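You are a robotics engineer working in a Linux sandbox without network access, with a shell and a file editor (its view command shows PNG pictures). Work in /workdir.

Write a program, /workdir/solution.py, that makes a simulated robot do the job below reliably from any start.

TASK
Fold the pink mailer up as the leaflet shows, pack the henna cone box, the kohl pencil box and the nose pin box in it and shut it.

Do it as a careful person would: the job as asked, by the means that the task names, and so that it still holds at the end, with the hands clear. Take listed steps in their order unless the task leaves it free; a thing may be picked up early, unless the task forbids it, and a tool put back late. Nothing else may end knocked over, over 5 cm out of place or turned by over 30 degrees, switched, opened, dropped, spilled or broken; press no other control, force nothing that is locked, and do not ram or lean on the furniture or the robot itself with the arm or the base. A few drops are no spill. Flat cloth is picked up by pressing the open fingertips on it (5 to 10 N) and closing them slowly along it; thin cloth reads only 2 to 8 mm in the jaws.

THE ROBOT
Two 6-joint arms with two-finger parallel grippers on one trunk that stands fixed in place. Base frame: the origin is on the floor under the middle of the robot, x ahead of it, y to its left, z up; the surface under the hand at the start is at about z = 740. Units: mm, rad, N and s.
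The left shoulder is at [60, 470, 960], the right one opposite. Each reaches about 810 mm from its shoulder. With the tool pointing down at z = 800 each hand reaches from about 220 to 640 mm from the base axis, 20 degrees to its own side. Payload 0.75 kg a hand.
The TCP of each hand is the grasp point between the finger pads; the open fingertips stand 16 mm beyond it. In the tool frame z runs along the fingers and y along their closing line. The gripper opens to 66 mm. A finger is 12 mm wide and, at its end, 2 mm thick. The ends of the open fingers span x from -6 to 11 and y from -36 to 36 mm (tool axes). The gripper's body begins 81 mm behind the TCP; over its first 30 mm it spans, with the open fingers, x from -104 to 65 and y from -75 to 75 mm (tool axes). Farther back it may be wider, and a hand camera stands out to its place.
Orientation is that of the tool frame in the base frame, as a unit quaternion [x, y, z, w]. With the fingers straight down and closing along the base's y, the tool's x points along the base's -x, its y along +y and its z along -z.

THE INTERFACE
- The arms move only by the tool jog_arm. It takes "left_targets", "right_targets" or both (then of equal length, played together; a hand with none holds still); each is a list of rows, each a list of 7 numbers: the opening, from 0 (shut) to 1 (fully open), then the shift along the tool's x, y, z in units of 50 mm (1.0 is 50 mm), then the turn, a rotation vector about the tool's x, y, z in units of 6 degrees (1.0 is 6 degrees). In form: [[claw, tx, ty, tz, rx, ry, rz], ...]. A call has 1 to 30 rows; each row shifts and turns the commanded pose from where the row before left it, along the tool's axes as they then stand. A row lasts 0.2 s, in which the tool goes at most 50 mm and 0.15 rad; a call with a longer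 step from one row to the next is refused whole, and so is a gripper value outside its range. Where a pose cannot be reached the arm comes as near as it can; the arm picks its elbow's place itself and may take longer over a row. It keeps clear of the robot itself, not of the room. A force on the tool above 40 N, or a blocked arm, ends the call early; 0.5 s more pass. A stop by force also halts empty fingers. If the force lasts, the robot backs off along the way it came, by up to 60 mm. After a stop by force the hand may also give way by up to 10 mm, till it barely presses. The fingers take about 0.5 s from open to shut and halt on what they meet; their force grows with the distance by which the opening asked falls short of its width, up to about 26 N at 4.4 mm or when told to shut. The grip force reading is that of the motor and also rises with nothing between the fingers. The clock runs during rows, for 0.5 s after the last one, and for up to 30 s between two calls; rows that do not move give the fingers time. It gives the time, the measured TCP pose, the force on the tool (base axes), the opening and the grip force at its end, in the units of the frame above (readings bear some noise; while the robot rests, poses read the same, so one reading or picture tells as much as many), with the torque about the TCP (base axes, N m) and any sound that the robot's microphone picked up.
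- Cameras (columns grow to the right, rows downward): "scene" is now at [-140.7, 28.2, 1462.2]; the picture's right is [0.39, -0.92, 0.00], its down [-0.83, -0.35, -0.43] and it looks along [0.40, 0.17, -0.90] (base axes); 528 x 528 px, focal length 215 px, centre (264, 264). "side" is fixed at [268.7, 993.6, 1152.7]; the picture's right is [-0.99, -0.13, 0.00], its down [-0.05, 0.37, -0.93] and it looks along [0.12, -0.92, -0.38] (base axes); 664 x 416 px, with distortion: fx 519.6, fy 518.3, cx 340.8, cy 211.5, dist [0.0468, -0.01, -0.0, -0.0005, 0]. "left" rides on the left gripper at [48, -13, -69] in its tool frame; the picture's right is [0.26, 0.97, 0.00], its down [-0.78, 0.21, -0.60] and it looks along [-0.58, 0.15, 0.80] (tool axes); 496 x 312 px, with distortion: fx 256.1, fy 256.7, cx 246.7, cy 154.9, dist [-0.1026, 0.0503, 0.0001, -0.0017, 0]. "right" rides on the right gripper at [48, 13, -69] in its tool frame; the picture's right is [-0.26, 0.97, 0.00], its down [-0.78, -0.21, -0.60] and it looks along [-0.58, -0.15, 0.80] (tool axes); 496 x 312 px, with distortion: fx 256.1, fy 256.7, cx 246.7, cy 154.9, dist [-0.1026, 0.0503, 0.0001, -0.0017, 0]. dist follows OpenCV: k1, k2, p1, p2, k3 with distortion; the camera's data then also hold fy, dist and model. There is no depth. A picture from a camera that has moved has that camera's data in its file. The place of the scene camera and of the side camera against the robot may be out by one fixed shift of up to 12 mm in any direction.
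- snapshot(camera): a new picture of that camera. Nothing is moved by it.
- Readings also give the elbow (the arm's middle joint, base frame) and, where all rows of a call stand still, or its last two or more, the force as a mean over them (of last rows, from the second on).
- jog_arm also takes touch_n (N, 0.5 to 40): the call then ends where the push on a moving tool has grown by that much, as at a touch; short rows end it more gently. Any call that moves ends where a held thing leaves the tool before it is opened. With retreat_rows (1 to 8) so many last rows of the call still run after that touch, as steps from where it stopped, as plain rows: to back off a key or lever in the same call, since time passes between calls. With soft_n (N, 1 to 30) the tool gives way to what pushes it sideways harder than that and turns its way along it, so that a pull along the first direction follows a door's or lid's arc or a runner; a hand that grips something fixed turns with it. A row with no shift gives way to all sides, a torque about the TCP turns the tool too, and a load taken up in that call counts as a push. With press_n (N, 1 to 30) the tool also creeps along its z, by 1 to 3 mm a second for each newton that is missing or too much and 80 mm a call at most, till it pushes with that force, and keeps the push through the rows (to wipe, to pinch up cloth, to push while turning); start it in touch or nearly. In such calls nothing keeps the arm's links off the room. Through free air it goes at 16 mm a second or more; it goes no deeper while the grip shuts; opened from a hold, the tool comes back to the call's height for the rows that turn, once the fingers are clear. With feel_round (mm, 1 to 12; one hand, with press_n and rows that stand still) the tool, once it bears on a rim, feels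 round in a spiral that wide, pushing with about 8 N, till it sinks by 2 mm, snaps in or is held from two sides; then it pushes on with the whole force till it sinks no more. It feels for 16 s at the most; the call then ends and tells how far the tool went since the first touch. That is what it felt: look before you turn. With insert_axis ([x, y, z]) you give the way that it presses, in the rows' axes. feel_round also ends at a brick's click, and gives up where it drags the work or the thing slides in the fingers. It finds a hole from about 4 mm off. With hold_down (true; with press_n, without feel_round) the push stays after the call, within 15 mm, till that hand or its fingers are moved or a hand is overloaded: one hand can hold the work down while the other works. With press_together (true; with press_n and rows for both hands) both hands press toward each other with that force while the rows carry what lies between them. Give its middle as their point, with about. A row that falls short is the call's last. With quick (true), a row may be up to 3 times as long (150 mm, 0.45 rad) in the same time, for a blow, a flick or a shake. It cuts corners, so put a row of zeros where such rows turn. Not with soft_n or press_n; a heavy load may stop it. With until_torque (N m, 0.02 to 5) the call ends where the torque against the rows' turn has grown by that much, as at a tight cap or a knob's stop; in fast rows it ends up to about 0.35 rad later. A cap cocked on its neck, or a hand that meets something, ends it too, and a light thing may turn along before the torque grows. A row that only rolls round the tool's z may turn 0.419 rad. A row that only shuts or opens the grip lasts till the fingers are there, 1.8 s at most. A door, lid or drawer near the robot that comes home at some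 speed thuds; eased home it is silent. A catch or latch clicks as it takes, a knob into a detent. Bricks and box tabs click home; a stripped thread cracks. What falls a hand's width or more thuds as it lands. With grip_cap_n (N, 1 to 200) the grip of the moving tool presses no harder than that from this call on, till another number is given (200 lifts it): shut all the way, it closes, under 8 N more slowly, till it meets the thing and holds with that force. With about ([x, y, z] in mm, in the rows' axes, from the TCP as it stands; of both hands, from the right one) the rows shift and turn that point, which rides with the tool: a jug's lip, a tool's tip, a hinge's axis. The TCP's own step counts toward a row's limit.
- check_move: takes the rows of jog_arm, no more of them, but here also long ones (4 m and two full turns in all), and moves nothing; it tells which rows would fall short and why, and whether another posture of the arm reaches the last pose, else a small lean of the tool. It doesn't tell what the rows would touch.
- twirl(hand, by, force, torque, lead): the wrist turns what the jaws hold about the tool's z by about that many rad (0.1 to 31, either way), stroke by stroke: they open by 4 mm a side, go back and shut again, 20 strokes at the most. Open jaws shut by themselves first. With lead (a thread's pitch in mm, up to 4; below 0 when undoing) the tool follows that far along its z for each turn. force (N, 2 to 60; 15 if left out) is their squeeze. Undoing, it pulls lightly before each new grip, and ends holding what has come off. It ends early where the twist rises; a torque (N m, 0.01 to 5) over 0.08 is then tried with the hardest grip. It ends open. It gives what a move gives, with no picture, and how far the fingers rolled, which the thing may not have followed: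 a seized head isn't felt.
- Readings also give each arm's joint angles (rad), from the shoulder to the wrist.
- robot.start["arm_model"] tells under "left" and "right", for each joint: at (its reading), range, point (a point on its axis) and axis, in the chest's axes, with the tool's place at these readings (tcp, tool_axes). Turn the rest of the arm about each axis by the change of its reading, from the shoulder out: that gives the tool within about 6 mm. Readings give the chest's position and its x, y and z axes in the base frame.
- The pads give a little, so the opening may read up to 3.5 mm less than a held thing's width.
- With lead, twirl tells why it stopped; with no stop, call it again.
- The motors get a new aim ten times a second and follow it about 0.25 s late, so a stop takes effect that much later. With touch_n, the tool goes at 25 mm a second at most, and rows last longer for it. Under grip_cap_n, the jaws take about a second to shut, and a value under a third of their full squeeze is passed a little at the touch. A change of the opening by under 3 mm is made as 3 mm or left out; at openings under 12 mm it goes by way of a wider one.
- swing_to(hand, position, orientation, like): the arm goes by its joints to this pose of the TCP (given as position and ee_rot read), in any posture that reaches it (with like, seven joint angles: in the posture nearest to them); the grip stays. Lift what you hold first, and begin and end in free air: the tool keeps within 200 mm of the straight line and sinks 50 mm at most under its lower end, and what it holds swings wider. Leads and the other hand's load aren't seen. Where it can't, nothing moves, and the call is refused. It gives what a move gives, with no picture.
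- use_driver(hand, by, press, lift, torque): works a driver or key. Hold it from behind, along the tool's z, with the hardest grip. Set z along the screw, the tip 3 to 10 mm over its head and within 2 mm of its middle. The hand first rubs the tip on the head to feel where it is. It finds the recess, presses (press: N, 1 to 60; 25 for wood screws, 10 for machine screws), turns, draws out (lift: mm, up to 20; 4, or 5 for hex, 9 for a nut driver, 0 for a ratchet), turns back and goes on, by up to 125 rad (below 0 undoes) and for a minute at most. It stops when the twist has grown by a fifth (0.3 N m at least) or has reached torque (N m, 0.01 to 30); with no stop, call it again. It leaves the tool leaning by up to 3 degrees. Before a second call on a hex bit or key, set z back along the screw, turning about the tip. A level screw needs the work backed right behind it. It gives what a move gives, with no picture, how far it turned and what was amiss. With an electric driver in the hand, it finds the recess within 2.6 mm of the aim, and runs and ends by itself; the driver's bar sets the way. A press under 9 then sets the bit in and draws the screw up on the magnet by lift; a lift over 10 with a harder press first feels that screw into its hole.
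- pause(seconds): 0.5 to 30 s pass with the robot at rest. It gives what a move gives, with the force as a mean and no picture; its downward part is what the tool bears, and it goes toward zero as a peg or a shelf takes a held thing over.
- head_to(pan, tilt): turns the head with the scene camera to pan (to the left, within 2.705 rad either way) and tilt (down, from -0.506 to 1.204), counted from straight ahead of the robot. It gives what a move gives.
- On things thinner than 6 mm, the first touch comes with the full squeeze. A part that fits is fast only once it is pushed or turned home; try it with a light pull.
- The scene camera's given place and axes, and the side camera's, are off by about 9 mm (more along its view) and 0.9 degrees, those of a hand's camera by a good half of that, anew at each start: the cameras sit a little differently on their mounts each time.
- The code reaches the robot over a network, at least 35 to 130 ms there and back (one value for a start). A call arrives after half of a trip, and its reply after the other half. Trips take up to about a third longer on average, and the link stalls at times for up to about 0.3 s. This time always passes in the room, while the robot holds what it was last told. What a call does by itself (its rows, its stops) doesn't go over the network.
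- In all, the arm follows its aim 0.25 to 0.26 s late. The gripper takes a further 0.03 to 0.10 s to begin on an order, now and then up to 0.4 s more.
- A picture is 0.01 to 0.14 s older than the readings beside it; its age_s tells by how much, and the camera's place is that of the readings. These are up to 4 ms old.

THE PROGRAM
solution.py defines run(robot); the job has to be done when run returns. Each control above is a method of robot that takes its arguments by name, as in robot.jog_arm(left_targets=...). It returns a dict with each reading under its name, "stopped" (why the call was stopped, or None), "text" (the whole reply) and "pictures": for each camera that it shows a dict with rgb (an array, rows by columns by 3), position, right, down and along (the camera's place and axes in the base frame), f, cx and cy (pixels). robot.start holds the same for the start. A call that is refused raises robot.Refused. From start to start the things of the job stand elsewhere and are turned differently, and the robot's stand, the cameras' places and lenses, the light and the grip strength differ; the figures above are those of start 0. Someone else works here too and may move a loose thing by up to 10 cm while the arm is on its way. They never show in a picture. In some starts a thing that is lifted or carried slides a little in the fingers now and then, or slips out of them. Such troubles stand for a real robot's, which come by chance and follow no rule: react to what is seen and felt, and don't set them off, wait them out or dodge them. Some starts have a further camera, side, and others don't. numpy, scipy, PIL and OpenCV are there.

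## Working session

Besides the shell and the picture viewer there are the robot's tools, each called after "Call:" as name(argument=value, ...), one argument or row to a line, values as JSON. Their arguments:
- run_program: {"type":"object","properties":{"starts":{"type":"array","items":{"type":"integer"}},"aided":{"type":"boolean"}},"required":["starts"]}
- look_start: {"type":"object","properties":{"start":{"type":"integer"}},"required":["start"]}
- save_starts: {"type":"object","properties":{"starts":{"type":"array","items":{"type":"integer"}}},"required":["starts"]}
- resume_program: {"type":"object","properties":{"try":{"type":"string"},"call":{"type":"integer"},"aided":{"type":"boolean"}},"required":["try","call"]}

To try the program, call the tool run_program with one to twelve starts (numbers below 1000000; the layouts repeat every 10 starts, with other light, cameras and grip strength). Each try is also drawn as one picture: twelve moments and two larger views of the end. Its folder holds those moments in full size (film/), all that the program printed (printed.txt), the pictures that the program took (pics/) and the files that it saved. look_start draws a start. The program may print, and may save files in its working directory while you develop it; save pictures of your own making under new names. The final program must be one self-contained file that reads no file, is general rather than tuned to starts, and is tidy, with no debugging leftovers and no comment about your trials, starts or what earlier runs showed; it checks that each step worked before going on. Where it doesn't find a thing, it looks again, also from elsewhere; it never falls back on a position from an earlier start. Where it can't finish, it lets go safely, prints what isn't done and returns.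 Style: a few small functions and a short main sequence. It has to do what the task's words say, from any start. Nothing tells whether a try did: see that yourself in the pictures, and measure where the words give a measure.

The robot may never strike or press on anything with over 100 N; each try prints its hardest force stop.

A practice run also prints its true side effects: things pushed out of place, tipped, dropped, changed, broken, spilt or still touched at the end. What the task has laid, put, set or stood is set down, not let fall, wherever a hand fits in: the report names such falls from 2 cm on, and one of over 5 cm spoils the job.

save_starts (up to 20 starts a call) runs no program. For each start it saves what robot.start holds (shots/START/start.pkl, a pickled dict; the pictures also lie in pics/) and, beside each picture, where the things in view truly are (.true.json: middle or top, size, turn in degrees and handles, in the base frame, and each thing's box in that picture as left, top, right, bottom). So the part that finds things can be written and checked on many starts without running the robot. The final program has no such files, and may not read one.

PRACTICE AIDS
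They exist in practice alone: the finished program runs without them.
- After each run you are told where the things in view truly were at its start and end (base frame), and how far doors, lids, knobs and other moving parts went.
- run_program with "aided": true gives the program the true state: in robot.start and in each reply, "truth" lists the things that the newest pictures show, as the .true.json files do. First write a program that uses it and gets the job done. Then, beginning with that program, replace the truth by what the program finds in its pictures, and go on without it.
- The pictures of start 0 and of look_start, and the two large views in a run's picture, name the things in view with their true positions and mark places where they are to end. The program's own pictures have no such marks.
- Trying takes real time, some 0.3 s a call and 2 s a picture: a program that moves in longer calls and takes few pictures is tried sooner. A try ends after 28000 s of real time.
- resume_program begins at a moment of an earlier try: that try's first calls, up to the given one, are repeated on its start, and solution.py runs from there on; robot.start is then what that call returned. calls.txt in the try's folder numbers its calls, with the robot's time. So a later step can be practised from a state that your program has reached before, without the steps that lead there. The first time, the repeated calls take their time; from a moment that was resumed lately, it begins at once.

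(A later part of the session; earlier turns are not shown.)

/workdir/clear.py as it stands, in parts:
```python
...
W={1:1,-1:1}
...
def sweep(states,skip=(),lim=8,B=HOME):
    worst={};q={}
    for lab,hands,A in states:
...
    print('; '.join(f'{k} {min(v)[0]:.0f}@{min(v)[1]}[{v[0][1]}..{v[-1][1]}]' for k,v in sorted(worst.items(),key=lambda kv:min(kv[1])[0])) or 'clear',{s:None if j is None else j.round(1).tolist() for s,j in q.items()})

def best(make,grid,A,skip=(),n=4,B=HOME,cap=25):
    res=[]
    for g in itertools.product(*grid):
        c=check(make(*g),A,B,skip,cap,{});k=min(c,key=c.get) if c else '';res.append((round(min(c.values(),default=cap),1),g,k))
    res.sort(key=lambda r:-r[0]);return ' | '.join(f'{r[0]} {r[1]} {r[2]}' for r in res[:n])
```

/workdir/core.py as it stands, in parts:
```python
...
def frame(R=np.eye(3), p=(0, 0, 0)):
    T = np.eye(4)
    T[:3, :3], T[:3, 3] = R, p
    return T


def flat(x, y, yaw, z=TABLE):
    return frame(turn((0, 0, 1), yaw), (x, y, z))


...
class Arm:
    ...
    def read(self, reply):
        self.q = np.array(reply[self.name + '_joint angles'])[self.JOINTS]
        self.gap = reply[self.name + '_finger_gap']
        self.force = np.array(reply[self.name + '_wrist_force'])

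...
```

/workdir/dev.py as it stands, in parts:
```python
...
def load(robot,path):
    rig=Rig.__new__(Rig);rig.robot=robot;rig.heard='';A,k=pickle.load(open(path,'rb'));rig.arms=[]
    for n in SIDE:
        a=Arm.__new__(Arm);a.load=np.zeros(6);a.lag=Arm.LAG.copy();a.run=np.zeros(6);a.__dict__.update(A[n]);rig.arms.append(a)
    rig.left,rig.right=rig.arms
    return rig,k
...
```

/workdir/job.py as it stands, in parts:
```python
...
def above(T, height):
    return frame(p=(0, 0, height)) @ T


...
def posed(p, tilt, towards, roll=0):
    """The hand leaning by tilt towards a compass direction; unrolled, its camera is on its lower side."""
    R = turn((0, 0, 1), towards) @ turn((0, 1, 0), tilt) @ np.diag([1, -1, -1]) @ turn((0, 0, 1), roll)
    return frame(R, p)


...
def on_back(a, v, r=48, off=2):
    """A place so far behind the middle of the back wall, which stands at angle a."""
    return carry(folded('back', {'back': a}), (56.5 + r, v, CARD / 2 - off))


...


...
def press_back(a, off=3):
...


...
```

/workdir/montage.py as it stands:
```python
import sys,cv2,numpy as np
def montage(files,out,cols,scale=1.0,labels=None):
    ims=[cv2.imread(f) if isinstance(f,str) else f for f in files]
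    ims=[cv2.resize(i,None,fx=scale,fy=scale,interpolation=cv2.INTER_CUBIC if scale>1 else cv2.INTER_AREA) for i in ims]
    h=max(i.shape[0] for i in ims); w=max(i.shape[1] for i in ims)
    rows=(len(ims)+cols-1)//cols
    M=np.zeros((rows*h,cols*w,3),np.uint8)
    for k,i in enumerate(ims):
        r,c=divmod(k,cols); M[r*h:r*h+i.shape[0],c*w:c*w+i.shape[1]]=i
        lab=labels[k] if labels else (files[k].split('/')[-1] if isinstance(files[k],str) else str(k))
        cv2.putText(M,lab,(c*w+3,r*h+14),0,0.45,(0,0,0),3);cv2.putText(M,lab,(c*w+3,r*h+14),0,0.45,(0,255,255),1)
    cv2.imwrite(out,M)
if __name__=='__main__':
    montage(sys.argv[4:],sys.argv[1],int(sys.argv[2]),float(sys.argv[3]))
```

```bash
cd /workdir && cat job.py && echo ------- && cat dev.py && echo ------ && cat solution.py
```

```text
from core import *

HOME = flat(342, 15, 0)
SIZES = {'henna cone box': (125, 40, 18), 'kohl pencil box': (130, 28, 16), 'nose pin box': (55, 45, 18)}


def above(T, height):
    return frame(p=(0, 0, height)) @ T


def lean(degrees, towards):
    """The way the fingers point when the hand leans by so much towards that compass direction."""
    return -turn((0, 0, 1), towards) @ turn((0, 1, 0), degrees)[:, 2]


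def grasps(size):
    """Fingertip frames and widths for taking a box, in its own frame, the most upright first."""
    ways = [(0, size[1]), (180, size[1])] + [(90, size[0]), (270, size[0])] * (size[0] < JAW - 8)
    for along, across in sorted(itertools.product(range(-48, 49, 12), (0, -7, 7)), key=lambda t: abs(t[0]) + 4 * abs(t[1])):
        for yaw, width in ways:
            R = turn((0, 0, 1), yaw) @ turn((1, 0, 0), across) @ turn((0, 1, 0), along) @ hand((0, 0, 0))[:3, :3]
            yield frame(R, (0, 0, 4 + 5 * np.sin(np.radians(abs(along))) + width / 2 * np.sin(np.radians(abs(across)))) + 5 * R[:, 2] * [1, 1, 0]), width


def within_reach(arm, tip, rise=60):
    q = arm.solve(above(tip, rise), arm.zero, anew=True)
    return q is not None and abs(q[5]) < 2.6 and q[4] > 0.25 and arm.solve(tip, q) is not None


def shift(rig, arm, size, box, places):
    for grasp, width in grasps(size):
        good = [p for p in places if within_reach(arm, p @ grasp)] if within_reach(arm, box @ grasp) else []
        if good:
            break
    else:
        raise Failed('a box is out of reach')
    take, put = box @ grasp, good[0] @ grasp
    rig.grip({arm: min(JAW, width + 20)}, rows=1, grip_cap_n=200)
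    rig.swing({arm: above(take, 85)})
    rig.move({arm: [above(take, 25), take]}, pace=12)
    rig.grip({arm: 0}, rows=3, grip_cap_n=7)
    print('grip', arm.gap, width, grasp[:3, 2])
    rig.move({arm: [above(take, 85)]}, pace=15)
    rig.swing({arm: above(put, 85)})
    rig.move({arm: [above(put, 10), put]}, pace=8)
    rig.grip({arm: min(JAW, width + 16)}, rows=3, grip_cap_n=200)
    rig.move({arm: [above(put, 85)]})


def drag(rig, arm, blank, goal):
    s = arm.side
    press = lambda w: hand((0, 30 * s, w), lean(30, 90 * s), (0, -s, 0))
    rig.grip({arm: JAW}, rows=1)
    rig.swing({arm: blank @ press(70)})
    rig.move({arm: [blank @ press(12)]}, exact=True)
    way = [between(blank, goal, t) @ press(6) for t in np.linspace(0, 1, 12)]
    rig.move({arm: [way[0], arm.pressing(way[0], (0, 0, -12))]}, pace=3, free=False)
    print('press', arm.force)
    rig.move({arm: [arm.pressing(tip, (0, 0, -12)) for tip in way]}, pace=8, free=False)
    print('dragged', arm.force, carry(np.linalg.inv(goal), arm.tip()[:3, 3]))
    rig.move({arm: [goal @ press(20)]}, pace=5, free=False)
    rig.move({arm: [goal @ press(70)]})


# ---------------------------------------------------------------- folding

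def by_finger(tip, side, gap=JAW):
    """The hand's frame that puts the finger on that side where the tip frame has the middle."""
    return tip @ frame(p=(0, -np.sign(tip[:3, 1] @ side) * gap / 2, 0))


def crease(u, v, towards):
    """A frame on a crease, with its y pointing out along the panel in that compass direction."""
    return flat(u, v, towards - 90, 0)


def polar(r, degrees, behind=0):
    """A place in a crease's frame, r along the raised panel and so far behind its middle."""
    return carry(frame(turn((1, 0, 0), degrees), (0, 0, CARD / 2)), (0, r, -behind))


def upright(p, camera, tilt=5.5):
    """The open hand, nearly upright in a crease's frame, with its outer fingertip at p."""
    return by_finger(hand(p, lean(tilt, 90), (camera, 0, 0)), (0, 1, 0))


def pin(rig, arm, tip, force=22, retreat=70):
    rig.grip({arm: JAW}, rows=1)
    rig.swing({arm: above(tip, retreat)})
    rig.move({arm: [above(tip, 10)]}, exact=True)
    rig.move({arm: [above(tip, 4), arm.pressing(above(tip, 4), (0, 0, -force))]}, pace=3, free=False)
    arm.pinned = tip
    print('pin', arm.force, arm.tip()[:3, 3] - tip[:3, 3])


def unpin(rig, arm, height=90):
    rig.move({arm: [above(arm.pinned, 14)]}, pace=5, free=False)
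    rig.move({arm: [above(arm.pinned, height)]})


def lift_edge(rig, arm, M, r, camera, top):
    """Press one finger's pad against the edge of a flat panel and raise it to that angle."""
    def at(v, w):
        return M @ upright((0, v, w), camera)
    rig.grip({arm: JAW}, rows=1, grip_cap_n=200)
    rig.swing({arm: at(r + 3, 90)})
    rig.move({arm: [at(r + 3, 7)]})
    for w in (1, 0, -1, -2):
        rig.move({arm: [at(r + 3, w)]}, pace=2, free=False)
        if arm.force[2] > 4.5:
            break
    rig.grip({arm: 0}, rows=3, grip_cap_n=5)
    rig.move({arm: [at(r + 3, 2)]}, pace=1.5, free=False)
    print('edge', w, arm.gap)
    for first, last, pace in ((3, 9, 1.5), (12, top, 3)):
        rig.move({arm: [at(*polar(r, a)[1:] + (6, 0.5)) for a in range(first, last + 1, 3)]}, pace=pace, free=False)


def stand_up(rig, arm, M, r, camera):
    lift_edge(rig, arm, M, r, camera, 54)
    rig.move({arm: [M @ upright((0, 30, 48), camera), M @ upright((0, 16, 43), camera)]}, pace=4, free=False)
    print('up', arm.gap, arm.force)
    rig.grip({arm: JAW}, rows=2, grip_cap_n=200)


def fold_over(rig, arm, M, camera, first, last, back=0):
    def at(a, r=43):
        return M @ upright(polar(r, a, 2), camera, 5.5 + back * np.clip((a - 90) / 60, 0, 1))
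    arc = [at(a) for a in (*range(first, last, 15), last)]
    rig.move({arm: arc}, pace=8, free=False)
    rig.peek('over')
    rest = 0.57 * last - 15
    rig.move({arm: [at(a) for a in (*range(last, int(rest), -15), rest)] + [at(rest, 75), above(at(rest, 75), 40)]}, pace=12, free=False)


def posed(p, tilt, towards, roll=0):
    """The hand leaning by tilt towards a compass direction; unrolled, its camera is on its lower side."""
    R = turn((0, 0, 1), towards) @ turn((0, 1, 0), tilt) @ np.diag([1, -1, -1]) @ turn((0, 0, 1), roll)
    return frame(R, p)


def path(keys, steps):
    """Rows of numbers, with so many more filled in between each and the next."""
    keys = np.array(keys, float)
    return [a + (b - a) * k / steps for a, b in zip(keys, keys[1:]) for k in range(steps)] + [keys[-1]]


def on_back(a, v, r=48, off=2):
    """A place so far behind the middle of the back wall, which stands at angle a."""
    return carry(folded('back', {'back': a}), (56.5 + r, v, CARD / 2 - off))


def ramp(p, roll):
    """The open left hand, nearly level, with its lower fingertip at p."""
    return posed(p, 62, 90, roll - 90) @ frame(p=(0, -JAW / 2, 0))


def astride_back(a, v=79, r=47):
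    return folded('back', {'back': a - 90}) @ posed((56.5, v, CARD / 2 + r), 60, 90)


def base_pin(B):
    return B @ posed((-46, -45, 3), 35, -95, 180)


def side_pin(B):
    return B @ posed((-10, -158, 3), 35, -90, 180)


def press_back(a, off=3):
    return posed(on_back(a, -25, 46, off), np.interp(a, (85, 130, 170), (55, 30, 15)), -50, 0)


def fold_back(rig, B):
    L, R = rig.arms
    M = B @ crease(84, 94.9, 90)
    lift_edge(rig, L, M, 52.8, -1, 27)
    rig.grip({L: JAW}, rows=2, grip_cap_n=200)
    rig.move({L: [M @ upright((0, 70, 50), -1)]})
    rig.peek('ear')
    under = [B @ ramp((104, v, w), 0) for v, w in ((175, 50), (165, 8), (160, 2.5), (130, 2.5), (105, 2.5), (92, 6), (80, 10))]
    rig.jump(L, above(under[0], 130), -1)
    rig.move({L: under[:1]})
    rig.move({L: under[1:2]})
    rig.move({L: under[2:3]}, pace=3, exact=True)
    rig.push(L, under[3:], pace=6, stride=1)
    rig.peek('under')
    rig.push(L, [B @ ramp(on_back(a, 78, 50), a) for a in (20, 30, 40, 50)] + [B @ astride_back(96)])
    rig.peek('up')
    rig.grip({L: 0}, rows=4)
    rig.push(L, [B @ astride_back(96)], settle=1)
    rig.peek('gripped')
    rig.move({L: [B @ astride_back(98, r=43)]}, pace=3, free=False, loaded=True)
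    unpin(rig, R, 30)
    rig.move({R: [(B @ posed((-30, -220, 100), 35, -95, 180), 0)]})
    rig.peek('unpinned')
    rig.move({L: [B @ astride_back(a, r=44) for a in (107, 116, 125)]}, pace=6, free=False, loaded=True)
    rig.peek('over')
    rig.swing({R: above(B @ frame(p=(30, -170, 0)) @ press_back(100), 70)})
    rig.move({R: [above(B @ frame(p=(30, 0, 0)) @ press_back(110), 20), B @ press_back(115)]})
    rig.move({R: [B @ press_back(132)]}, pace=5, free=False)
    rig.peek('both')
    rig.grip({L: 16}, rows=2)
    rig.move({L: [B @ astride_back(125, 190, 60)]}, pace=15, free=False)
    rig.peek('handed')
    rig.push(R, [B @ press_back(a) for a in (145, 155, 165, 171)], settle=1)
    rig.peek('flat')
    rig.move({R: [B @ press_back(a) for a in (155, 140, 125, 110, 95, 82)]}, pace=8, free=False)
-------
from core import *
import pickle
np.set_printoptions(precision=1,suppress=True,linewidth=200)
SHORT={'left':'L','right':'R','front':'F','back':'B','ear':'e','wall':'','outer':'o','inner':'i','top':'t','lid':'lid','wing':'w','tuck':'','flap':'flap'}
N=[0]
def state(rig,tag='',cams=('side',),show=True):
    T={};N[0]+=1
    for c in cams:
        r=rig.robot.snapshot(camera=c)
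        for t in r.get('truth',[]): T[t['name']]=t
        cv2.imwrite(f's{N[0]:03d}_{tag}_{c}.jpg',r['pictures'][c]['rgb'][:,:,::-1])
    A={''.join(SHORT[w] for w in n.split()[2:]):round(t['now']) for n,t in T.items() if 'now' in t and n.startswith('pink')}
    m=T.get('pink mailer',{})
    if show: print(N[0],tag,m.get('centre'),m.get('yaw'),m.get('tilt'),{k:v for k,v in sorted(A.items()) if v},'zero:',','.join(k for k,v in sorted(A.items()) if not v))
    return A,T
def where(rig,B,arm): return carry(np.linalg.inv(B),arm.tip()[:3,3])
def save(rig,**k):
    pickle.dump(({a.name:{n:v for n,v in a.__dict__.items()} for a in rig.arms},k),open('state.pkl','wb'))
def load(robot,path):
    rig=Rig.__new__(Rig);rig.robot=robot;rig.heard='';A,k=pickle.load(open(path,'rb'));rig.arms=[]
    for n in SIDE:
        a=Arm.__new__(Arm);a.load=np.zeros(6);a.lag=Arm.LAG.copy();a.run=np.zeros(6);a.__dict__.update(A[n]);rig.arms.append(a)
    rig.left,rig.right=rig.arms
    return rig,k
def at(B,p,point=(0,0,-1),camera=(-1,0,0),finger=0,gap=JAW):
    T=B@hand(p,point,camera)
    return T@frame(p=(0,-finger*gap/2,0))
def ftip(B,arm,finger=0): return carry(np.linalg.inv(B)@arm.tip(),(0,finger*arm.gap/2,0))
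def ang(rig,names,cam='side'):
    r=rig.robot.snapshot(camera=cam)
    A={''.join(SHORT[w] for w in t['name'].split()[2:]):t['now'] for t in r.get('truth',[]) if 'now' in t and t['name'].startswith('pink')}
    return ' '.join(f'{n}={A.get(n)}' for n in names.split())
def tilt(deg,az):
    """pointing direction: deg from vertical towards azimuth az (deg from +u)"""
    return (np.sin(np.radians(deg))*np.cos(np.radians(az)),np.sin(np.radians(deg))*np.sin(np.radians(az)),-np.cos(np.radians(deg)))

TN={'front wall':'front','back wall':'back','lid':'lid','lid tuck flap':'flap','tuck flap':'flap'}
for w,s_ in (('left',1),('right',-1)):
    TN.update({f'{w} outer wall':('outer',s_),f'{w} wall top':('top',s_),f'{w} inner wall':('inner',s_),f'{w} front ear':('front ear',s_),f'{w} back ear':('back ear',s_),f'{w} lid wing':('wing',s_)})
def short(n): return n if isinstance(n,str) else 'LR'[n[1]<0]+''.join(w[0] for w in n[0].split())
def truth(rig,cams=('side',),tag=None):
    T={}
    for c in cams:
        r=rig.robot.snapshot(camera=c)
        for t in r.get('truth',[]): T[t['name']]=t
        if tag and c==cams[0]: N[0]+=1;cv2.imwrite(f's{N[0]:03d}_{tag}_{c}.jpg',r['pictures'][c]['rgb'][:,:,::-1])
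    A={TN[n[12:]]:t['now'] for n,t in T.items() if 'now' in t and n.startswith('pink')}
    P,Q=[],[]
    for n,t in T.items():
        if 'now' in t and n.startswith('pink'):
            k=TN[n[12:]];par,piv,ax,out=PANELS[k]
            if par=='base': P.append((*piv,1.5));Q.append(t['pivot'])
    m=T.get('pink mailer');B=None
    if m: P.append((0,0,1.5));Q.append(m['centre'])
    for n,t in T.items():
        if 'now' in t and n.startswith('pink'):
            k=TN[n[12:]];par,piv,ax,out=PANELS[k]
            if par!='base' and par in A and (PANELS[par][0]=='base' or PANELS[par][0] in A):
                pv={'wing':(172.5,piv[1]),'front ear':(-88.7,piv[1]),'back ear':(88.7,piv[1])}.get(k[0],piv)
                if k[0] not in ('wing','front ear','back ear'): P.append(carry(folded(par,A),(*pv,1.5)));Q.append(t['pivot'])
    if len(P)>=2 or m:
        P=np.array(P);Q=np.array(Q);f=least_squares(lambda x:np.r_[(carry(flat(*x),P)-Q)[:,:2].ravel(),(x[2]-m['yaw']-90) if m else 0],[*Q.mean(0)[:2],0]);B=flat(*f.x)
    rig.A,rig.T=A,T
    return B,A
def fmt(A,names=None): return ' '.join(f'{short(k)}={v:.0f}' for k,v in A.items() if (abs(v)>=0.6 if names is None else short(k) in names.split()))
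def pose(B): return None if B is None else np.array([*B[:2,3],np.degrees(np.arctan2(B[1,0],B[0,0]))])

LOG=[]
_play=Rig.play
def _logged(self,rows,**o):
    _play(self,rows,**o)
    for a in rows: LOG.append((a.name,a.command.copy(),a.q.copy(),a.goal.copy(),a.sense.copy(),a.force.copy(),np.array(self.reply[a.name+'_wrist_torque']),a.forward(a.q)[1]))
    pickle.dump(LOG,open('log.pkl','wb'))
Rig.play=_logged

def peek(rig,tag,cams=('side','scene'),names=None):
    B,A=truth(rig,cams,tag);print(f'[{N[0]}]',tag,pose(B),fmt(A,names),'F',*[a.force.round().astype(int) for a in rig.arms],'gap',*[round(a.gap) for a in rig.arms]);return B
Rig.peek=peek
------
import sys; sys.path.insert(0,'/workdir')
from dev import *
from job import *
def run(robot):
    rig,k=load(robot,'/workdir/runs/025_start16/state.pkl');L,R=rig.arms;B,D=k['B'],k['D']
    try:
        pin(rig,R,base_pin(B))
        B=D@rig.peek('pinned')
        fold_back(rig,B)
        B=D@rig.peek('back')
    finally: save(rig,B=B,D=D)
```

```bash
cd /workdir && cat clear.py && echo ----- && cat lg.py show.py
```

```text
from dev import *
from scipy.spatial import cKDTree
def _box(x,y,z,n=6):
    g=[np.linspace(a,b,max(2,int(abs(b-a)/n)+1)) for a,b in (x,y,z)]
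    P=np.stack(np.meshgrid(*g,indexing='ij'),-1);m=np.zeros(P.shape[:3],bool);m[[0,-1]]=m[:,[0,-1]]=m[:,:,[0,-1]]=True
    return P[m]
import functools
@functools.cache
def hand_points(gap,side=1):
    out={}
    for s,n in ((1,'+'),(-1,'-')):
        f=[]
        for d in np.r_[0:70:2.5]:
            for x in np.linspace(-4.6-0.358*min(d,62),5+0.208*min(d,62),3+int(d/8)):
                for y in (0,1+0.41*min(d,58)): f.append((x,s*(gap/2+y),-d))
        f=np.array(f);out['tip'+n]=f[f[:,2]>-9];out['fin'+n]=np.r_[f[f[:,2]<=-9],_box((-22,18),(s*gap/2,s*(gap/2+25)),(-88,-70))]
    out['rail']=_box((-22,16),(-76,76),(-113,-89))
    out['cam']=_box((20,61),(-13*side-12,-13*side+12),(-110,-87))
    out['d405']=_box((-119,-25),(-22,22),(-155,-112),9)
    out['body']=_box((-32,22),(-22,22),(-235,-113),9)
    return out
def panel_dist(P,name,A):
    T=folded(name,A);Q=carry(np.linalg.inv(T),P);poly=np.array(PANELS[name][3],float)
    a,b=poly,np.roll(poly,-1,0);d=b-a
    t=np.clip(((Q[:,None,:2]-a)*d).sum(2)/(d*d).sum(1),0,1);e=np.linalg.norm(Q[:,None,:2]-a-t[...,None]*d,axis=2).min(1)
    cr=d[:,0]*(Q[:,None,1]-a[:,1])-d[:,1]*(Q[:,None,0]-a[:,0]);ins=(cr>=0).all(1)|(cr<=0).all(1)
    return np.hypot(np.where(ins,0,e),np.maximum(np.abs(Q[:,2]-1.5)-1.5,0))
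from job import *
_st=pickle.load(open('/workdir/shots/16/start.pkl','rb'))
ARMS={1:Arm('left',_st),-1:Arm('right',_st)}
W={1:1,-1:1}
def check(hands,A,B=HOME,skip=(),lim=10,q={}):
    """hands: {side:(tip frame in base, gap)} -> {what:clearance}"""
    out={};pts={}
    for s,(T,gap) in hands.items():
        n='LR'[s<0];arm=ARMS[s];hp={k:carry(T,v) for k,v in hand_points(gap,s).items()};pts[s]=np.concatenate(list(hp.values()))
        j=arm.solve(T,q[s]) if q.get(s) is not None else arm.solve(T,arm.zero,anew=W[s])
        if j is None: out[n+' IK']=-99
        else:
            if q.get(s) is not None and np.abs(j-q[s]).max()>0.6: out[n+' jump']=-np.abs(j-q[s]).max()
            if abs(j[4])<0.2: out[n+' sing']=abs(j[4])
        q[s]=j
        for k,P in hp.items():
            Q=carry(np.linalg.inv(B),P)
            if k[:3] not in('tip','fin'): out[f'{n}{k}/table']=Q[:,2].min()
            elif Q[:,2].min()<0: out[f'{n}{k}/table']=Q[:,2].min()
            out[f'{n}{k}/plate']=np.hypot(np.maximum(P[:,0]-165,0),np.maximum(P[:,2]-835,0)).min()-12
            for name in PANELS:
                if np.linalg.norm(Q.mean(0)-carry(folded(name,A),(*np.mean(PANELS[name][3],0),0)))>210: continue
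                key=f'{n}{k}/{short(name)}'
                if not any(x in key for x in skip): out[key]=panel_dist(Q,name,A).min()
    if len(pts)==2: out['hands']=cKDTree(pts[1]).query(pts[-1])[0].min()-25
    return {k:v for k,v in out.items() if v<lim}
def sweep(states,skip=(),lim=8,B=HOME):
    worst={};q={}
    for lab,hands,A in states:
        for k,v in check(hands,A,B,skip,lim,q).items(): worst.setdefault(k,[]).append((v,str(lab)))
    print('; '.join(f'{k} {min(v)[0]:.0f}@{min(v)[1]}[{v[0][1]}..{v[-1][1]}]' for k,v in sorted(worst.items(),key=lambda kv:min(kv[1])[0])) or 'clear',{s:None if j is None else j.round(1).tolist() for s,j in q.items()})

def best(make,grid,A,skip=(),n=4,B=HOME,cap=25):
    res=[]
    for g in itertools.product(*grid):
        c=check(make(*g),A,B,skip,cap,{});k=min(c,key=c.get) if c else '';res.append((round(min(c.values(),default=cap),1),g,k))
    res.sort(key=lambda r:-r[0]);return ' | '.join(f'{r[0]} {r[1]} {r[2]}' for r in res[:n])
-----
from dev import *
import sys,glob
d=sorted(glob.glob('runs/*'))[-1] if sys.argv[1]=='-' else glob.glob(f'runs/{sys.argv[1]}*')[0]
rig,k=load(None,d+'/state.pkl');B=k['B'];name=sys.argv[2];a=getattr(rig,name);f=float(sys.argv[3])
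for n,cmd,q,goal,sense,F,M,J in [l for l in pickle.load(open(d+'/log.pkl','rb')) if l[0]==name][int(sys.argv[4]):]:
    p=lambda q:carry(np.linalg.inv(B)@a.tip(q),(0,f,0))
    print(p(goal),p(q)-p(goal),F,((q-goal)*1000).round().astype(int))
import sys,glob
from montage import montage
d=sorted(glob.glob('runs/*'))[-1] if len(sys.argv)<2 or sys.argv[1]=='-' else glob.glob(f'runs/{sys.argv[1]}*')[0]
pat=sys.argv[2] if len(sys.argv)>2 else 's*'
f=sorted(glob.glob(f'{d}/{pat}.jpg'))
cols=int(sys.argv[3]) if len(sys.argv)>3 else 3
montage(f,'v/a.png',cols,float(sys.argv[4]) if len(sys.argv)>4 else 0.8);print(d,len(f))
```

View /workdir/start0/pics/000_scene.png

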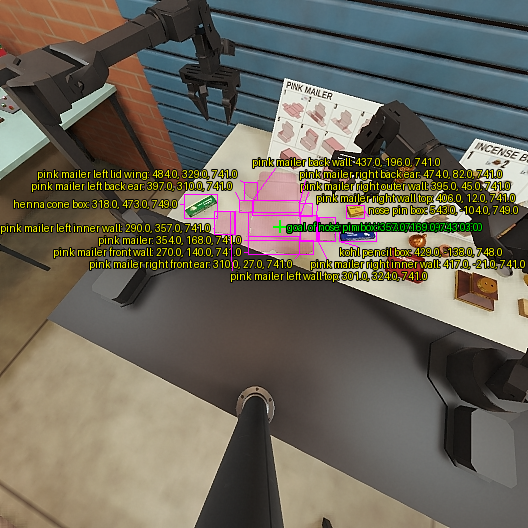

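```bash
cd /workdir && ls runs runs/028_start16 v && cat runs/028_start16/printed.txt | head -50
```

```text
runs:
002_start0
003_start0
004_start16
004_start3
005_start16
006_start16
007_start16
008_start16
009_start16
010_start16
011_start16
012_start16
013_start16
014_start16
015_start16
016_start16
017_start16
018_start16
019_start16
020_start16
021_start16
022_start10
022_start16
023_start16
024_start16
025_start16
026_start16
027_start16
028_start16

runs/028_start16:
calls.txt
film
film.png
log.pkl
pics
printed.txt
s001_pinned_side.jpg
s002_ear_side.jpg
s003_under_side.jpg
s004_up_side.jpg
s005_repin_side.jpg
s006_mid_side.jpg
s007_over_side.jpg
s008_back_side.jpg
solution.py
state.pkl

v:
a.png
b.png
scene.png
side.png
pin [ 2.5  7.  21.5] [-1.8 -2.   2. ]
[1] pinned [350.4  16.   -1.3]  F [ 4 -4  1] [ 2  7 22] gap 66 66
edge 1 35.0
[2] ear [352.4  14.   -2.7] Lbe=10 F [ 4 -3 -2] [ 0  0 25] gap 66 66
[3] under [353.   13.9  -3.1] Lbe=27 back=4 F [-5 15 10] [-1 -2 24] gap 66 66
[4] up [347.8  17.   -0.1] Lbe=13 Rfe=1 Ro=1 back=83 Rbe=-1 F [ 0 -1  4] [-2 -3 21] gap 66 66
pin [ 3.4  2.1 18.5] [-1.2 -0.5  2.8]
[5] repin [345.4  14.3   0.5] Lbe=15 Rfe=1 back=40 Rbe=-1 F [-2  2  2] [ 3  2 18] gap 66 66
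[6] mid [331.7  17.3   5. ] Lbe=10 Ro=2 Lw=-1 Rbe=-2 Rfe=2 back=83 F [-1  5  3] [ 1  1 22] gap 66 66
[7] over [324.9  18.1   7.2] Lbe=-43 Rbe=-2 Rfe=1 Lw=-1 back=134 F [3 5 7] [ 1  2 22] gap 66 66
[8] back [324.6  18.3   7.3] Lbe=-15 Rfe=1 Lw=2 Rbe=-1 F [ 4 -1 -4] [ 2  1 22] gap 66 66
```

```bash
cd /workdir && python - <<'E'
import re
s=open('job.py').read()
s=s.replace("""    return posed(on_back(a, -25, 46, off), np.interp(a, (85, 130, 170), (55, 30, 15)), -50, 0)""","""    return posed(on_back(a, np.interp(a, (95, 130), (-50, -25)), 46, off), np.interp(a, (95, 130, 170), (60, 35, 15)), -50, -90)""")
open('job.py','w').write(s)
E
cat > t7.py <<'E'
from clear import *
B=flat(348.7,17.6,-0.9)
sweep([(a,{-1:(B@press_back(a),0)},{'back':a}) for a in (171,155,140,125,110,95,82)],skip=('tip',),B=B)
W[1]=-1
sweep([(a,{1:(B@astride_back(125,r=44),3),-1:(B@press_back(a),0)},{'back':125}) for a in (100,115,125)],skip=('tip','Lfin'),B=B)
E
python t7.py
```

```text
R IK -99@155[171..155]; Rfin-/back 0@82[140..82]; Rfin-/lid 0@82[125..82]; Rfin-/Rw 0@82[95..82]; Rrail/Rw 0@82[82..82]; Rfin+/back 0@82[155..82]; Rrail/lid 3@82[82..82]; Rfin+/lid 5@82[95..82]; Rfin+/Rw 6@82[82..82] {-1: [0.6, 1.1, 1.0, 1.1, 1.4, 2.6]}
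Rfin-/back 4@125[125..125]; Rfin+/back 4@125[125..125]; Rfin-/lid 6@125[125..125]; Lrail/Lw 7@100[100..125] {1: [0.6, 0.7, 2.2, -0.8, -0.9, -0.5], -1: [0.7, 0.9, 1.2, 0.7, 1.2, 2.8]}
```

```bash
cd /workdir && cat > t7.py <<'E'
from clear import *
B=flat(348.7,17.6,-0.9)
for a in (171,140,110,95,85):
    print(a,best(lambda v,t,az,roll:{-1:(B@posed(on_back(a,v,46,3),t,az,roll),0)},[(-25,-50),(20,35,50,60),(-35,-50,-65),(-60,-30,0,90)],{'back':a},skip=('tip','fin'),n=6,B=B))
E
time python t7.py
```

```text
171 25 (-25, 20, -35, -60)  | 25 (-25, 20, -35, -30)  | 25 (-25, 20, -35, 0)  | 25 (-25, 20, -35, 90)  | 25 (-25, 20, -50, -60)  | 25 (-25, 20, -50, -30) 
140 25 (-25, 20, -35, -60)  | 25 (-25, 20, -35, -30)  | 25 (-25, 20, -35, 0)  | 25 (-25, 20, -35, 90)  | 25 (-25, 20, -50, -60)  | 25 (-25, 20, -50, -30) 
110 25 (-50, 50, -35, -30)  | 25 (-50, 50, -35, 0)  | 25 (-50, 50, -35, 90)  | 25 (-50, 50, -50, -30)  | 25 (-50, 60, -50, -30)  | 20.5 (-25, 35, -35, 90) Rcam/Rw
95 10.0 (-50, 60, -50, -30) Rd405/Rw | 8.7 (-50, 50, -35, -30) Rd405/flap | 5.4 (-25, 60, -50, -30) Rd405/Rw | 4.5 (-50, 50, -50, -30) Rd405/flap | 3.1 (-50, 60, -50, 0) Rrail/Rw | 1.9 (-50, 35, -50, -60) Rd405/Rw
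85 0.6 (-25, 60, -50, -30) Rd405/Rw | 0.6 (-50, 60, -50, -30) Rd405/Rw | 0.0 (-25, 20, -35, -60) Rrail/lid | 0.0 (-25, 20, -35, -30) Rrail/lid | 0.0 (-25, 20, -35, 0) Rrail/lid | 0.0 (-25, 20, -35, 90) Rrail/lid
real	0m8.683s
user	0m8.766s
sys	0m0.070s
```

```bash
cd /workdir && python - <<'E'
s=open('job.py').read()
s=s.replace("np.interp(a, (95, 130), (-50, -25)), 46, off), np.interp(a, (95, 130, 170), (60, 35, 15)), -50, -90)","np.interp(a, (110, 140), (-50, -25)), 46, off), np.interp(a, (95, 110, 140, 170), (60, 55, 30, 15)), -48, -30)")
s=s.replace("""(155, 140, 125, 110, 95, 82)]}, pace=8, free=False)""","""(155, 140, 125, 110, 95)] + [B @ frame(p=(50, -60, 10)) @ press_back(95)]}, pace=8, free=False)""")
open('job.py','w').write(s)
E
cat > t7.py <<'E'
from clear import *
B=flat(348.7,17.6,-0.9)
sweep([(a,{-1:(B@press_back(a),0)},{'back':a}) for a in (171,155,140,125,110,95)]+[('out',{-1:(B @ frame(p=(50, -60, 10)) @ press_back(95),0)},{'back':85})],skip=('tip',),B=B)
W[1]=-1
sweep([(a,{1:(B@astride_back(125,r=44),3),-1:(B@T,0)},{'back':125}) for a,T in enumerate([above(frame(p=(30, -170, 0)) @ press_back(100), 70),above(frame(p=(30, 0, 0)) @ press_back(110), 20),press_back(115),press_back(125)])],skip=('tip','Lfin'),B=B)
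E
python t7.py
```

```text
Rfin+/back 0@95[140..95]; Rfin+/lid 3@95[125..95]; Rfin-/back 3@95[125..95]; Rfin-/lid 5@95[110..95]; Rfin+/Rw 6@95[95..95] {-1: [0.4, 1.1, 0.9, 1.0, 1.6, -2.6]}
Rfin+/back 4@3[3..3]; Rfin-/back 7@3[3..3]; Rfin+/lid 7@3[3..3]; Lrail/Lw 7@0[0..3] {1: [0.6, 0.7, 2.2, -0.8, -0.9, -0.5], -1: [0.7, 0.9, 1.2, 0.8, 1.2, -2.5]}
```

Call:
resume_program(
  try="025_start16",
  call=51,
  aided=true,
)

```text
start 16: the program ran to its end; ended at 209 s after 69 calls; force stops 0; side effects: none; picture: runs/029_start16/film.png
truly, at the start (base frame, mm): pink mailer middle [330.0, 42.0, 741.0], turned -94.0 degrees; henna cone box middle [614.0, 385.0, 749.0], turned -178.0 degrees; pink mailer inside top [334.0, 42.0, 743.0], turned -94.0 degrees; kohl pencil box middle [559.0, -178.0, 748.0], turned -93.0 degrees; nose pin box middle [668.0, -114.0, 749.0], turned 90.0 degrees; pink mailer left outer wall middle [339.0, 172.0, 741.0], turned to -0.0 degrees (shut 90.0, open 0.0); pink mailer left wall top middle [341.0, 207.0, 741.0], turned to 0.0 degrees (shut 90.0, open 0.0); pink mailer left front ear middle [252.0, 168.0, 741.0], turned to -0.0 degrees (shut 90.0, open 0.0); pink mailer left inner wall middle [343.0, 241.0, 741.0], turned to 0.0 degrees (shut 90.0, open 0.0); pink mailer left back ear middle [424.0, 157.0, 741.0], turned to 0.0 degrees (shut 90.0, open 0.0); pink mailer front wall middle [243.0, 48.0, 741.0], turned to -0.0 degrees (shut 90.0, open 0.0); pink mailer right outer wall middle [322.0, -87.0, 741.0], turned to -0.0 degrees (shut 90.0, open 0.0); pink mailer right front ear middle [236.0, -72.0, 741.0], turned to -0.0 degrees (shut 90.0, open 0.0); pink mailer right wall top middle [320.0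, -122.0, 741.0], turned to 0.0 degrees (shut 90.0, open 0.0); pink mailer right inner wall middle [317.0, -156.0, 741.0], turned to 0.0 degrees (shut 90.0, open 0.0); pink mailer back wall middle [418.0, 37.0, 741.0], turned to -0.0 degrees (shut 90.0, open 0.0)
truly, at the end (base frame, mm): pink mailer middle [330.0, 27.0, 741.0], turned -94.0 degrees; henna cone box middle [614.0, 385.0, 749.0], turned -178.0 degrees; pink mailer inside top [334.0, 27.0, 743.0], turned -94.0 degrees; kohl pencil box middle [272.0, -388.0, 748.0], turned 90.0 degrees; nose pin box middle [668.0, -114.0, 749.0], turned 90.0 degrees; pink mailer left inner wall middle [343.0, 226.0, 742.0], turned to -0.0 degrees (shut 90.0, open 0.0); pink mailer left wall top middle [340.0, 192.0, 742.0], turned to 0.9 degrees (shut 90.0, open 0.0); pink mailer right back ear middle [386.0, -96.0, 771.0], turned to -9.9 degrees (shut 90.0, open 0.0); pink mailer left back ear middle [400.0, 143.0, 771.0], turned to -7.7 degrees (shut 90.0, open 0.0); pink mailer right lid wing middle [390.0, -87.0, 859.0], turned to 0.0 degrees (shut 90.0, open 0.0); pink mailer left outer wall middle [338.0, 157.0, 742.0], turned to 0.0 degrees (shut 90.0, open 0.0); pink mailer left lid wing middle [404.0, 133.0, 859.0], turned to 0.5 degrees (shut 90.0, open 0.0); pink mailer left front ear middle [251.0, 153.0, 742.0], turned to 0.1 degrees (shut 90.0, open 0.0); pink mailer back wall middle [389.0, 23.0, 773.0], turned to 84.4 degrees (shut 90.0, open 0.0); pink mailer lid middle [397.0, 23.0, 859.0], turned to 0.4 degrees (shut 90.0, open 0.0); pink mailer right outer wall middle [321.0, -102.0, 742.0], turned to 0.0 degrees (shut 90.0, open 0.0)
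truly, parts that move: pink mailer left outer wall turns from 90 (shut) to 0 (open) degrees: -0 at the start, -0 to 0.2 on the way, 0 at the end; pink mailer left wall top turns from 90 (shut) to 0 (open) degrees: 0 at the start, 0 to 1 on the way, 0.9 at the end; pink mailer left front ear turns from 90 (shut) to 0 (open) degrees: -0 at the start, -0 to 0.1 on the way, 0.1 at the end; pink mailer left inner wall turns from 90 (shut) to 0 (open) degrees: 0 at the start, 0 to 0 on the way, -0 at the end; pink mailer left back ear turns from 90 (shut) to 0 (open) degrees: 0 at the start, -22.6 to 30.1 on the way, -7.7 at the end; pink mailer front wall turns from 90 (shut) to 0 (open) degrees: -0 at the start, -0 to 0.4 on the way, 0 at the end; pink mailer right outer wall turns from 90 (shut) to 0 (open) degrees: -0 at the start, -0 to 0.4 on the way, 0 at the end; pink mailer right front ear turns from 90 (shut) to 0 (open) degrees: -0 at the start, -0 to 0.4 on the way, 0.4 at the end
pin [ 0.5  0.  16.9] [-1.6 -2.3  3. ]
[1] pinned [350.6  16.9  -1.3]  F [ 4 -2  0] [ 0  0 17] gap 66 66
edge 1 35.7
[2] ear [352.1  15.1  -2.3] Lbe=10 F [ 5 -3 -2] [ 0 -1 24] gap 66 66
[3] under [353.3  14.5  -3. ] Lbe=24 back=8 F [ 1 10 -6] [-2 -6 28] gap 66 66
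[4] up [352.6  15.   -2.7] Lbe=12 Lw=9 back=76 lid=5 F [ 6 -2 -6] [ 0 -1 21] gap 66 66
[5] gripped [352.1  16.   -2.2] Lbe=12 Lw=1 back=99 F [  3 -10   6] [ 2  2 16] gap 2 66
[6] unpinned [354.5  15.8  -0.9] Lbe=12 Lw=1 back=96 lid=1 F [-2 -9 27] [ 3  3 -2] gap 2 0
[7] over [368.6  22.8  -0.5] Lw=1 back=135 Lt=1 lid=-3 F [-1 -2 19] [ 3  2 -2] gap 4 0
[8] both [368.8  22.9  -0.5] Lbe=-2 Lw=1 back=137 lid=-5 Rbe=-3 Lt=1 F [-6  0 21] [ 2 -1 -1] gap 4 0
[9] handed [360.7  27.6   1.2] back=135 Lt=1 lid=1 Rbe=-2 Lbe=-1 F [ 2 -1 -3] [ 0 -1  0] gap 16 0
[10] flat [352.6  33.7  -0.2] back=147 Lt=1 lid=1 Lbe=-23 Rbe=-22 F [ 2 -2 -4] [  0 -14  26] gap 16 0
[11] back [329.6  27.2  -3.8] Lt=1 Rbe=-10 Lbe=-8 back=84 F [ 2 -1 -4] [-8 -2  2] gap 16 0
```

```bash
cd /workdir && python show.py - 's0[01][4-9,0,1]*' 3 0.8 && python lg.py - right 0 -12
```

```text
runs/029_start16 9
[-21.8 -54.7  13. ] [-1.9  0.4 -0.9] [-0.3  1.1  1.5] [ 2  2  0  5  5 -7]
[-29.7 -69.2 -16.5] [ 6.6 12.1 22.5] [ 0.5  0.  16.9] [  2 -40  -9  16   0  -4]
[-21.8 -54.7  17. ] [-0.4 -0.2 -0.6] [ 0.6 -0.1 -2.6] [  1   1  -1 -12   1  10]
[-21.7 -54.7  33. ] [-1.4 -1.6 -1.8] [ 2.8  3.5 -3.5] [ 1  1  6 10 -1 -9]
[   1.2 -230.   100. ] [-0.5 -0.3 -0.6] [ 3.1  2.8 -2.2] [  0   2  -4 -16   4  14]
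[ 112.5 -225.1  117.3] [ 0.1 -0.4 -0.8] [-5.4 -1.4  0.4] [ 2  0 -3 -8 -2  3]
[ 63.3 -53.   44.5] [-0.9 -0.5 -0.8] [ 5.8  3.4 -3.1] [ 2 -4  9 -2 -7 -6]
[ 50.9 -39.3  37.7] [ 7.4 -1.7  4.9] [ 2.3 -0.6 -0.9] [-12 -10   2   2  -6  -5]
[ 38.7 -33.2  23.7] [ 7.7  1.9 15.3] [7.1 3.4 4.2] [-10 -28   2   4  -3  -6]
[ 34.2 -33.4  11.7] [11.   3.6 19.3] [ -1.3 -12.3  26.4] [-12 -32  -5  -1  -2   3]
[ 34.2 -33.4  11.7] [ 9.5  3.6 17.8] [ -0.2 -14.4  25.5] [ -7 -30  -5 -10  -2   8]
[ 131.8 -114.2   57.6] [-1.  -2.5 -2.4] [-7.5 -2.3  1.8] [-2 -5 15 -7 -5 -3]
```

View /workdir/v/a.png

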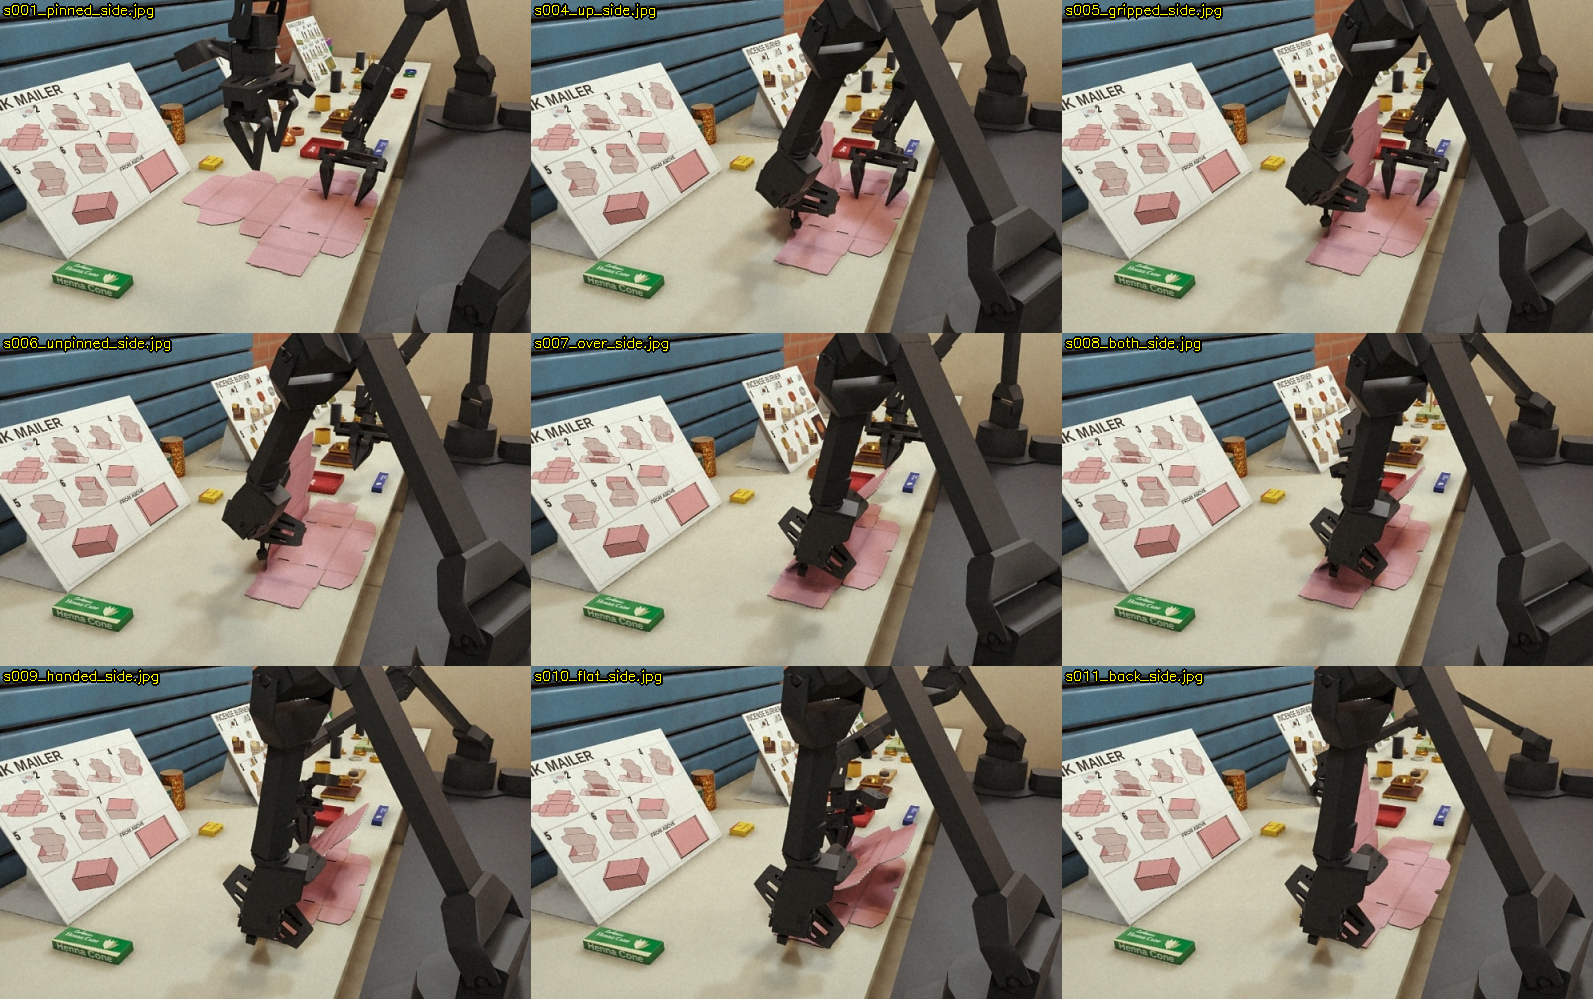

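```bash
cd /workdir && for d in 01[3-9] 02[0-7]; do for f in runs/${d}*/printed.txt; do echo $f $(grep -oE "\b(F|B|back|front|Lo|Li|Lfe|Lbe|LFe|LBe)'?[=:] ?-?[0-9]+" $f | tr -d "' " | awk -F'[=:]' '$2>35 || $2<-35' | tr '\n' ' '); done; done; grep -h '"shut"' -r shots/16 | head -1 | cut -c1-600; python -c "
import json;t=json.load(open('/workdir/shots/16/pics/000_scene.true.json'))['things']
for x in t:
  if 'back wall' in x['name'] or 'inside' in x['name'] or x['name']=='pink mailer' or 'goal' in x['name']: print(x)"
```

```text
runs/013_start16/printed.txt
runs/014_start16/printed.txt
runs/015_start16/printed.txt Lbe=37 Lbe=46
runs/016_start16/printed.txt Li=45
runs/017_start16/printed.txt
runs/018_start16/printed.txt
runs/019_start16/printed.txt
runs/020_start16/printed.txt Lbe=51 Lbe=64 Lbe=78 Lbe=38 Lbe=99 Lbe=49 Lbe=120 Lbe=61 Lbe=143 Lbe=74 Lbe=168 Lbe=88 Li=59
runs/021_start16/printed.txt
runs/022_start10/printed.txt
runs/022_start16/printed.txt
runs/023_start16/printed.txt
runs/024_start16/printed.txt
runs/025_start16/printed.txt
runs/026_start16/printed.txt
runs/027_start16/printed.txt Lbe=37 back=93 back=41
{'name': 'pink mailer', 'centre': [330.0, 42.0, 741.0], 'size': [196.0, 113.0, 3.0], 'yaw': -94.0, 'tilt': 0, 'foot_top_z': [740.0, 743.0], 'box': [246, 265, 312, 306]}
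{'name': 'pink mailer inside', 'top': [334.0, 42.0, 743.0], 'size': [152.0, 86.0], 'yaw': -94.0}
{'name': 'pink mailer back wall', 'centre': [418.0, 37.0, 741.0], 'moves': 'turns', 'axis': [-0.06, -1.0, 0.0], 'pivot': [387.0, 39.0, 741.0], 'now': -0.0, 'shut_open': [90.0, 0.0], 'box': [256, 252, 313, 276]}
```

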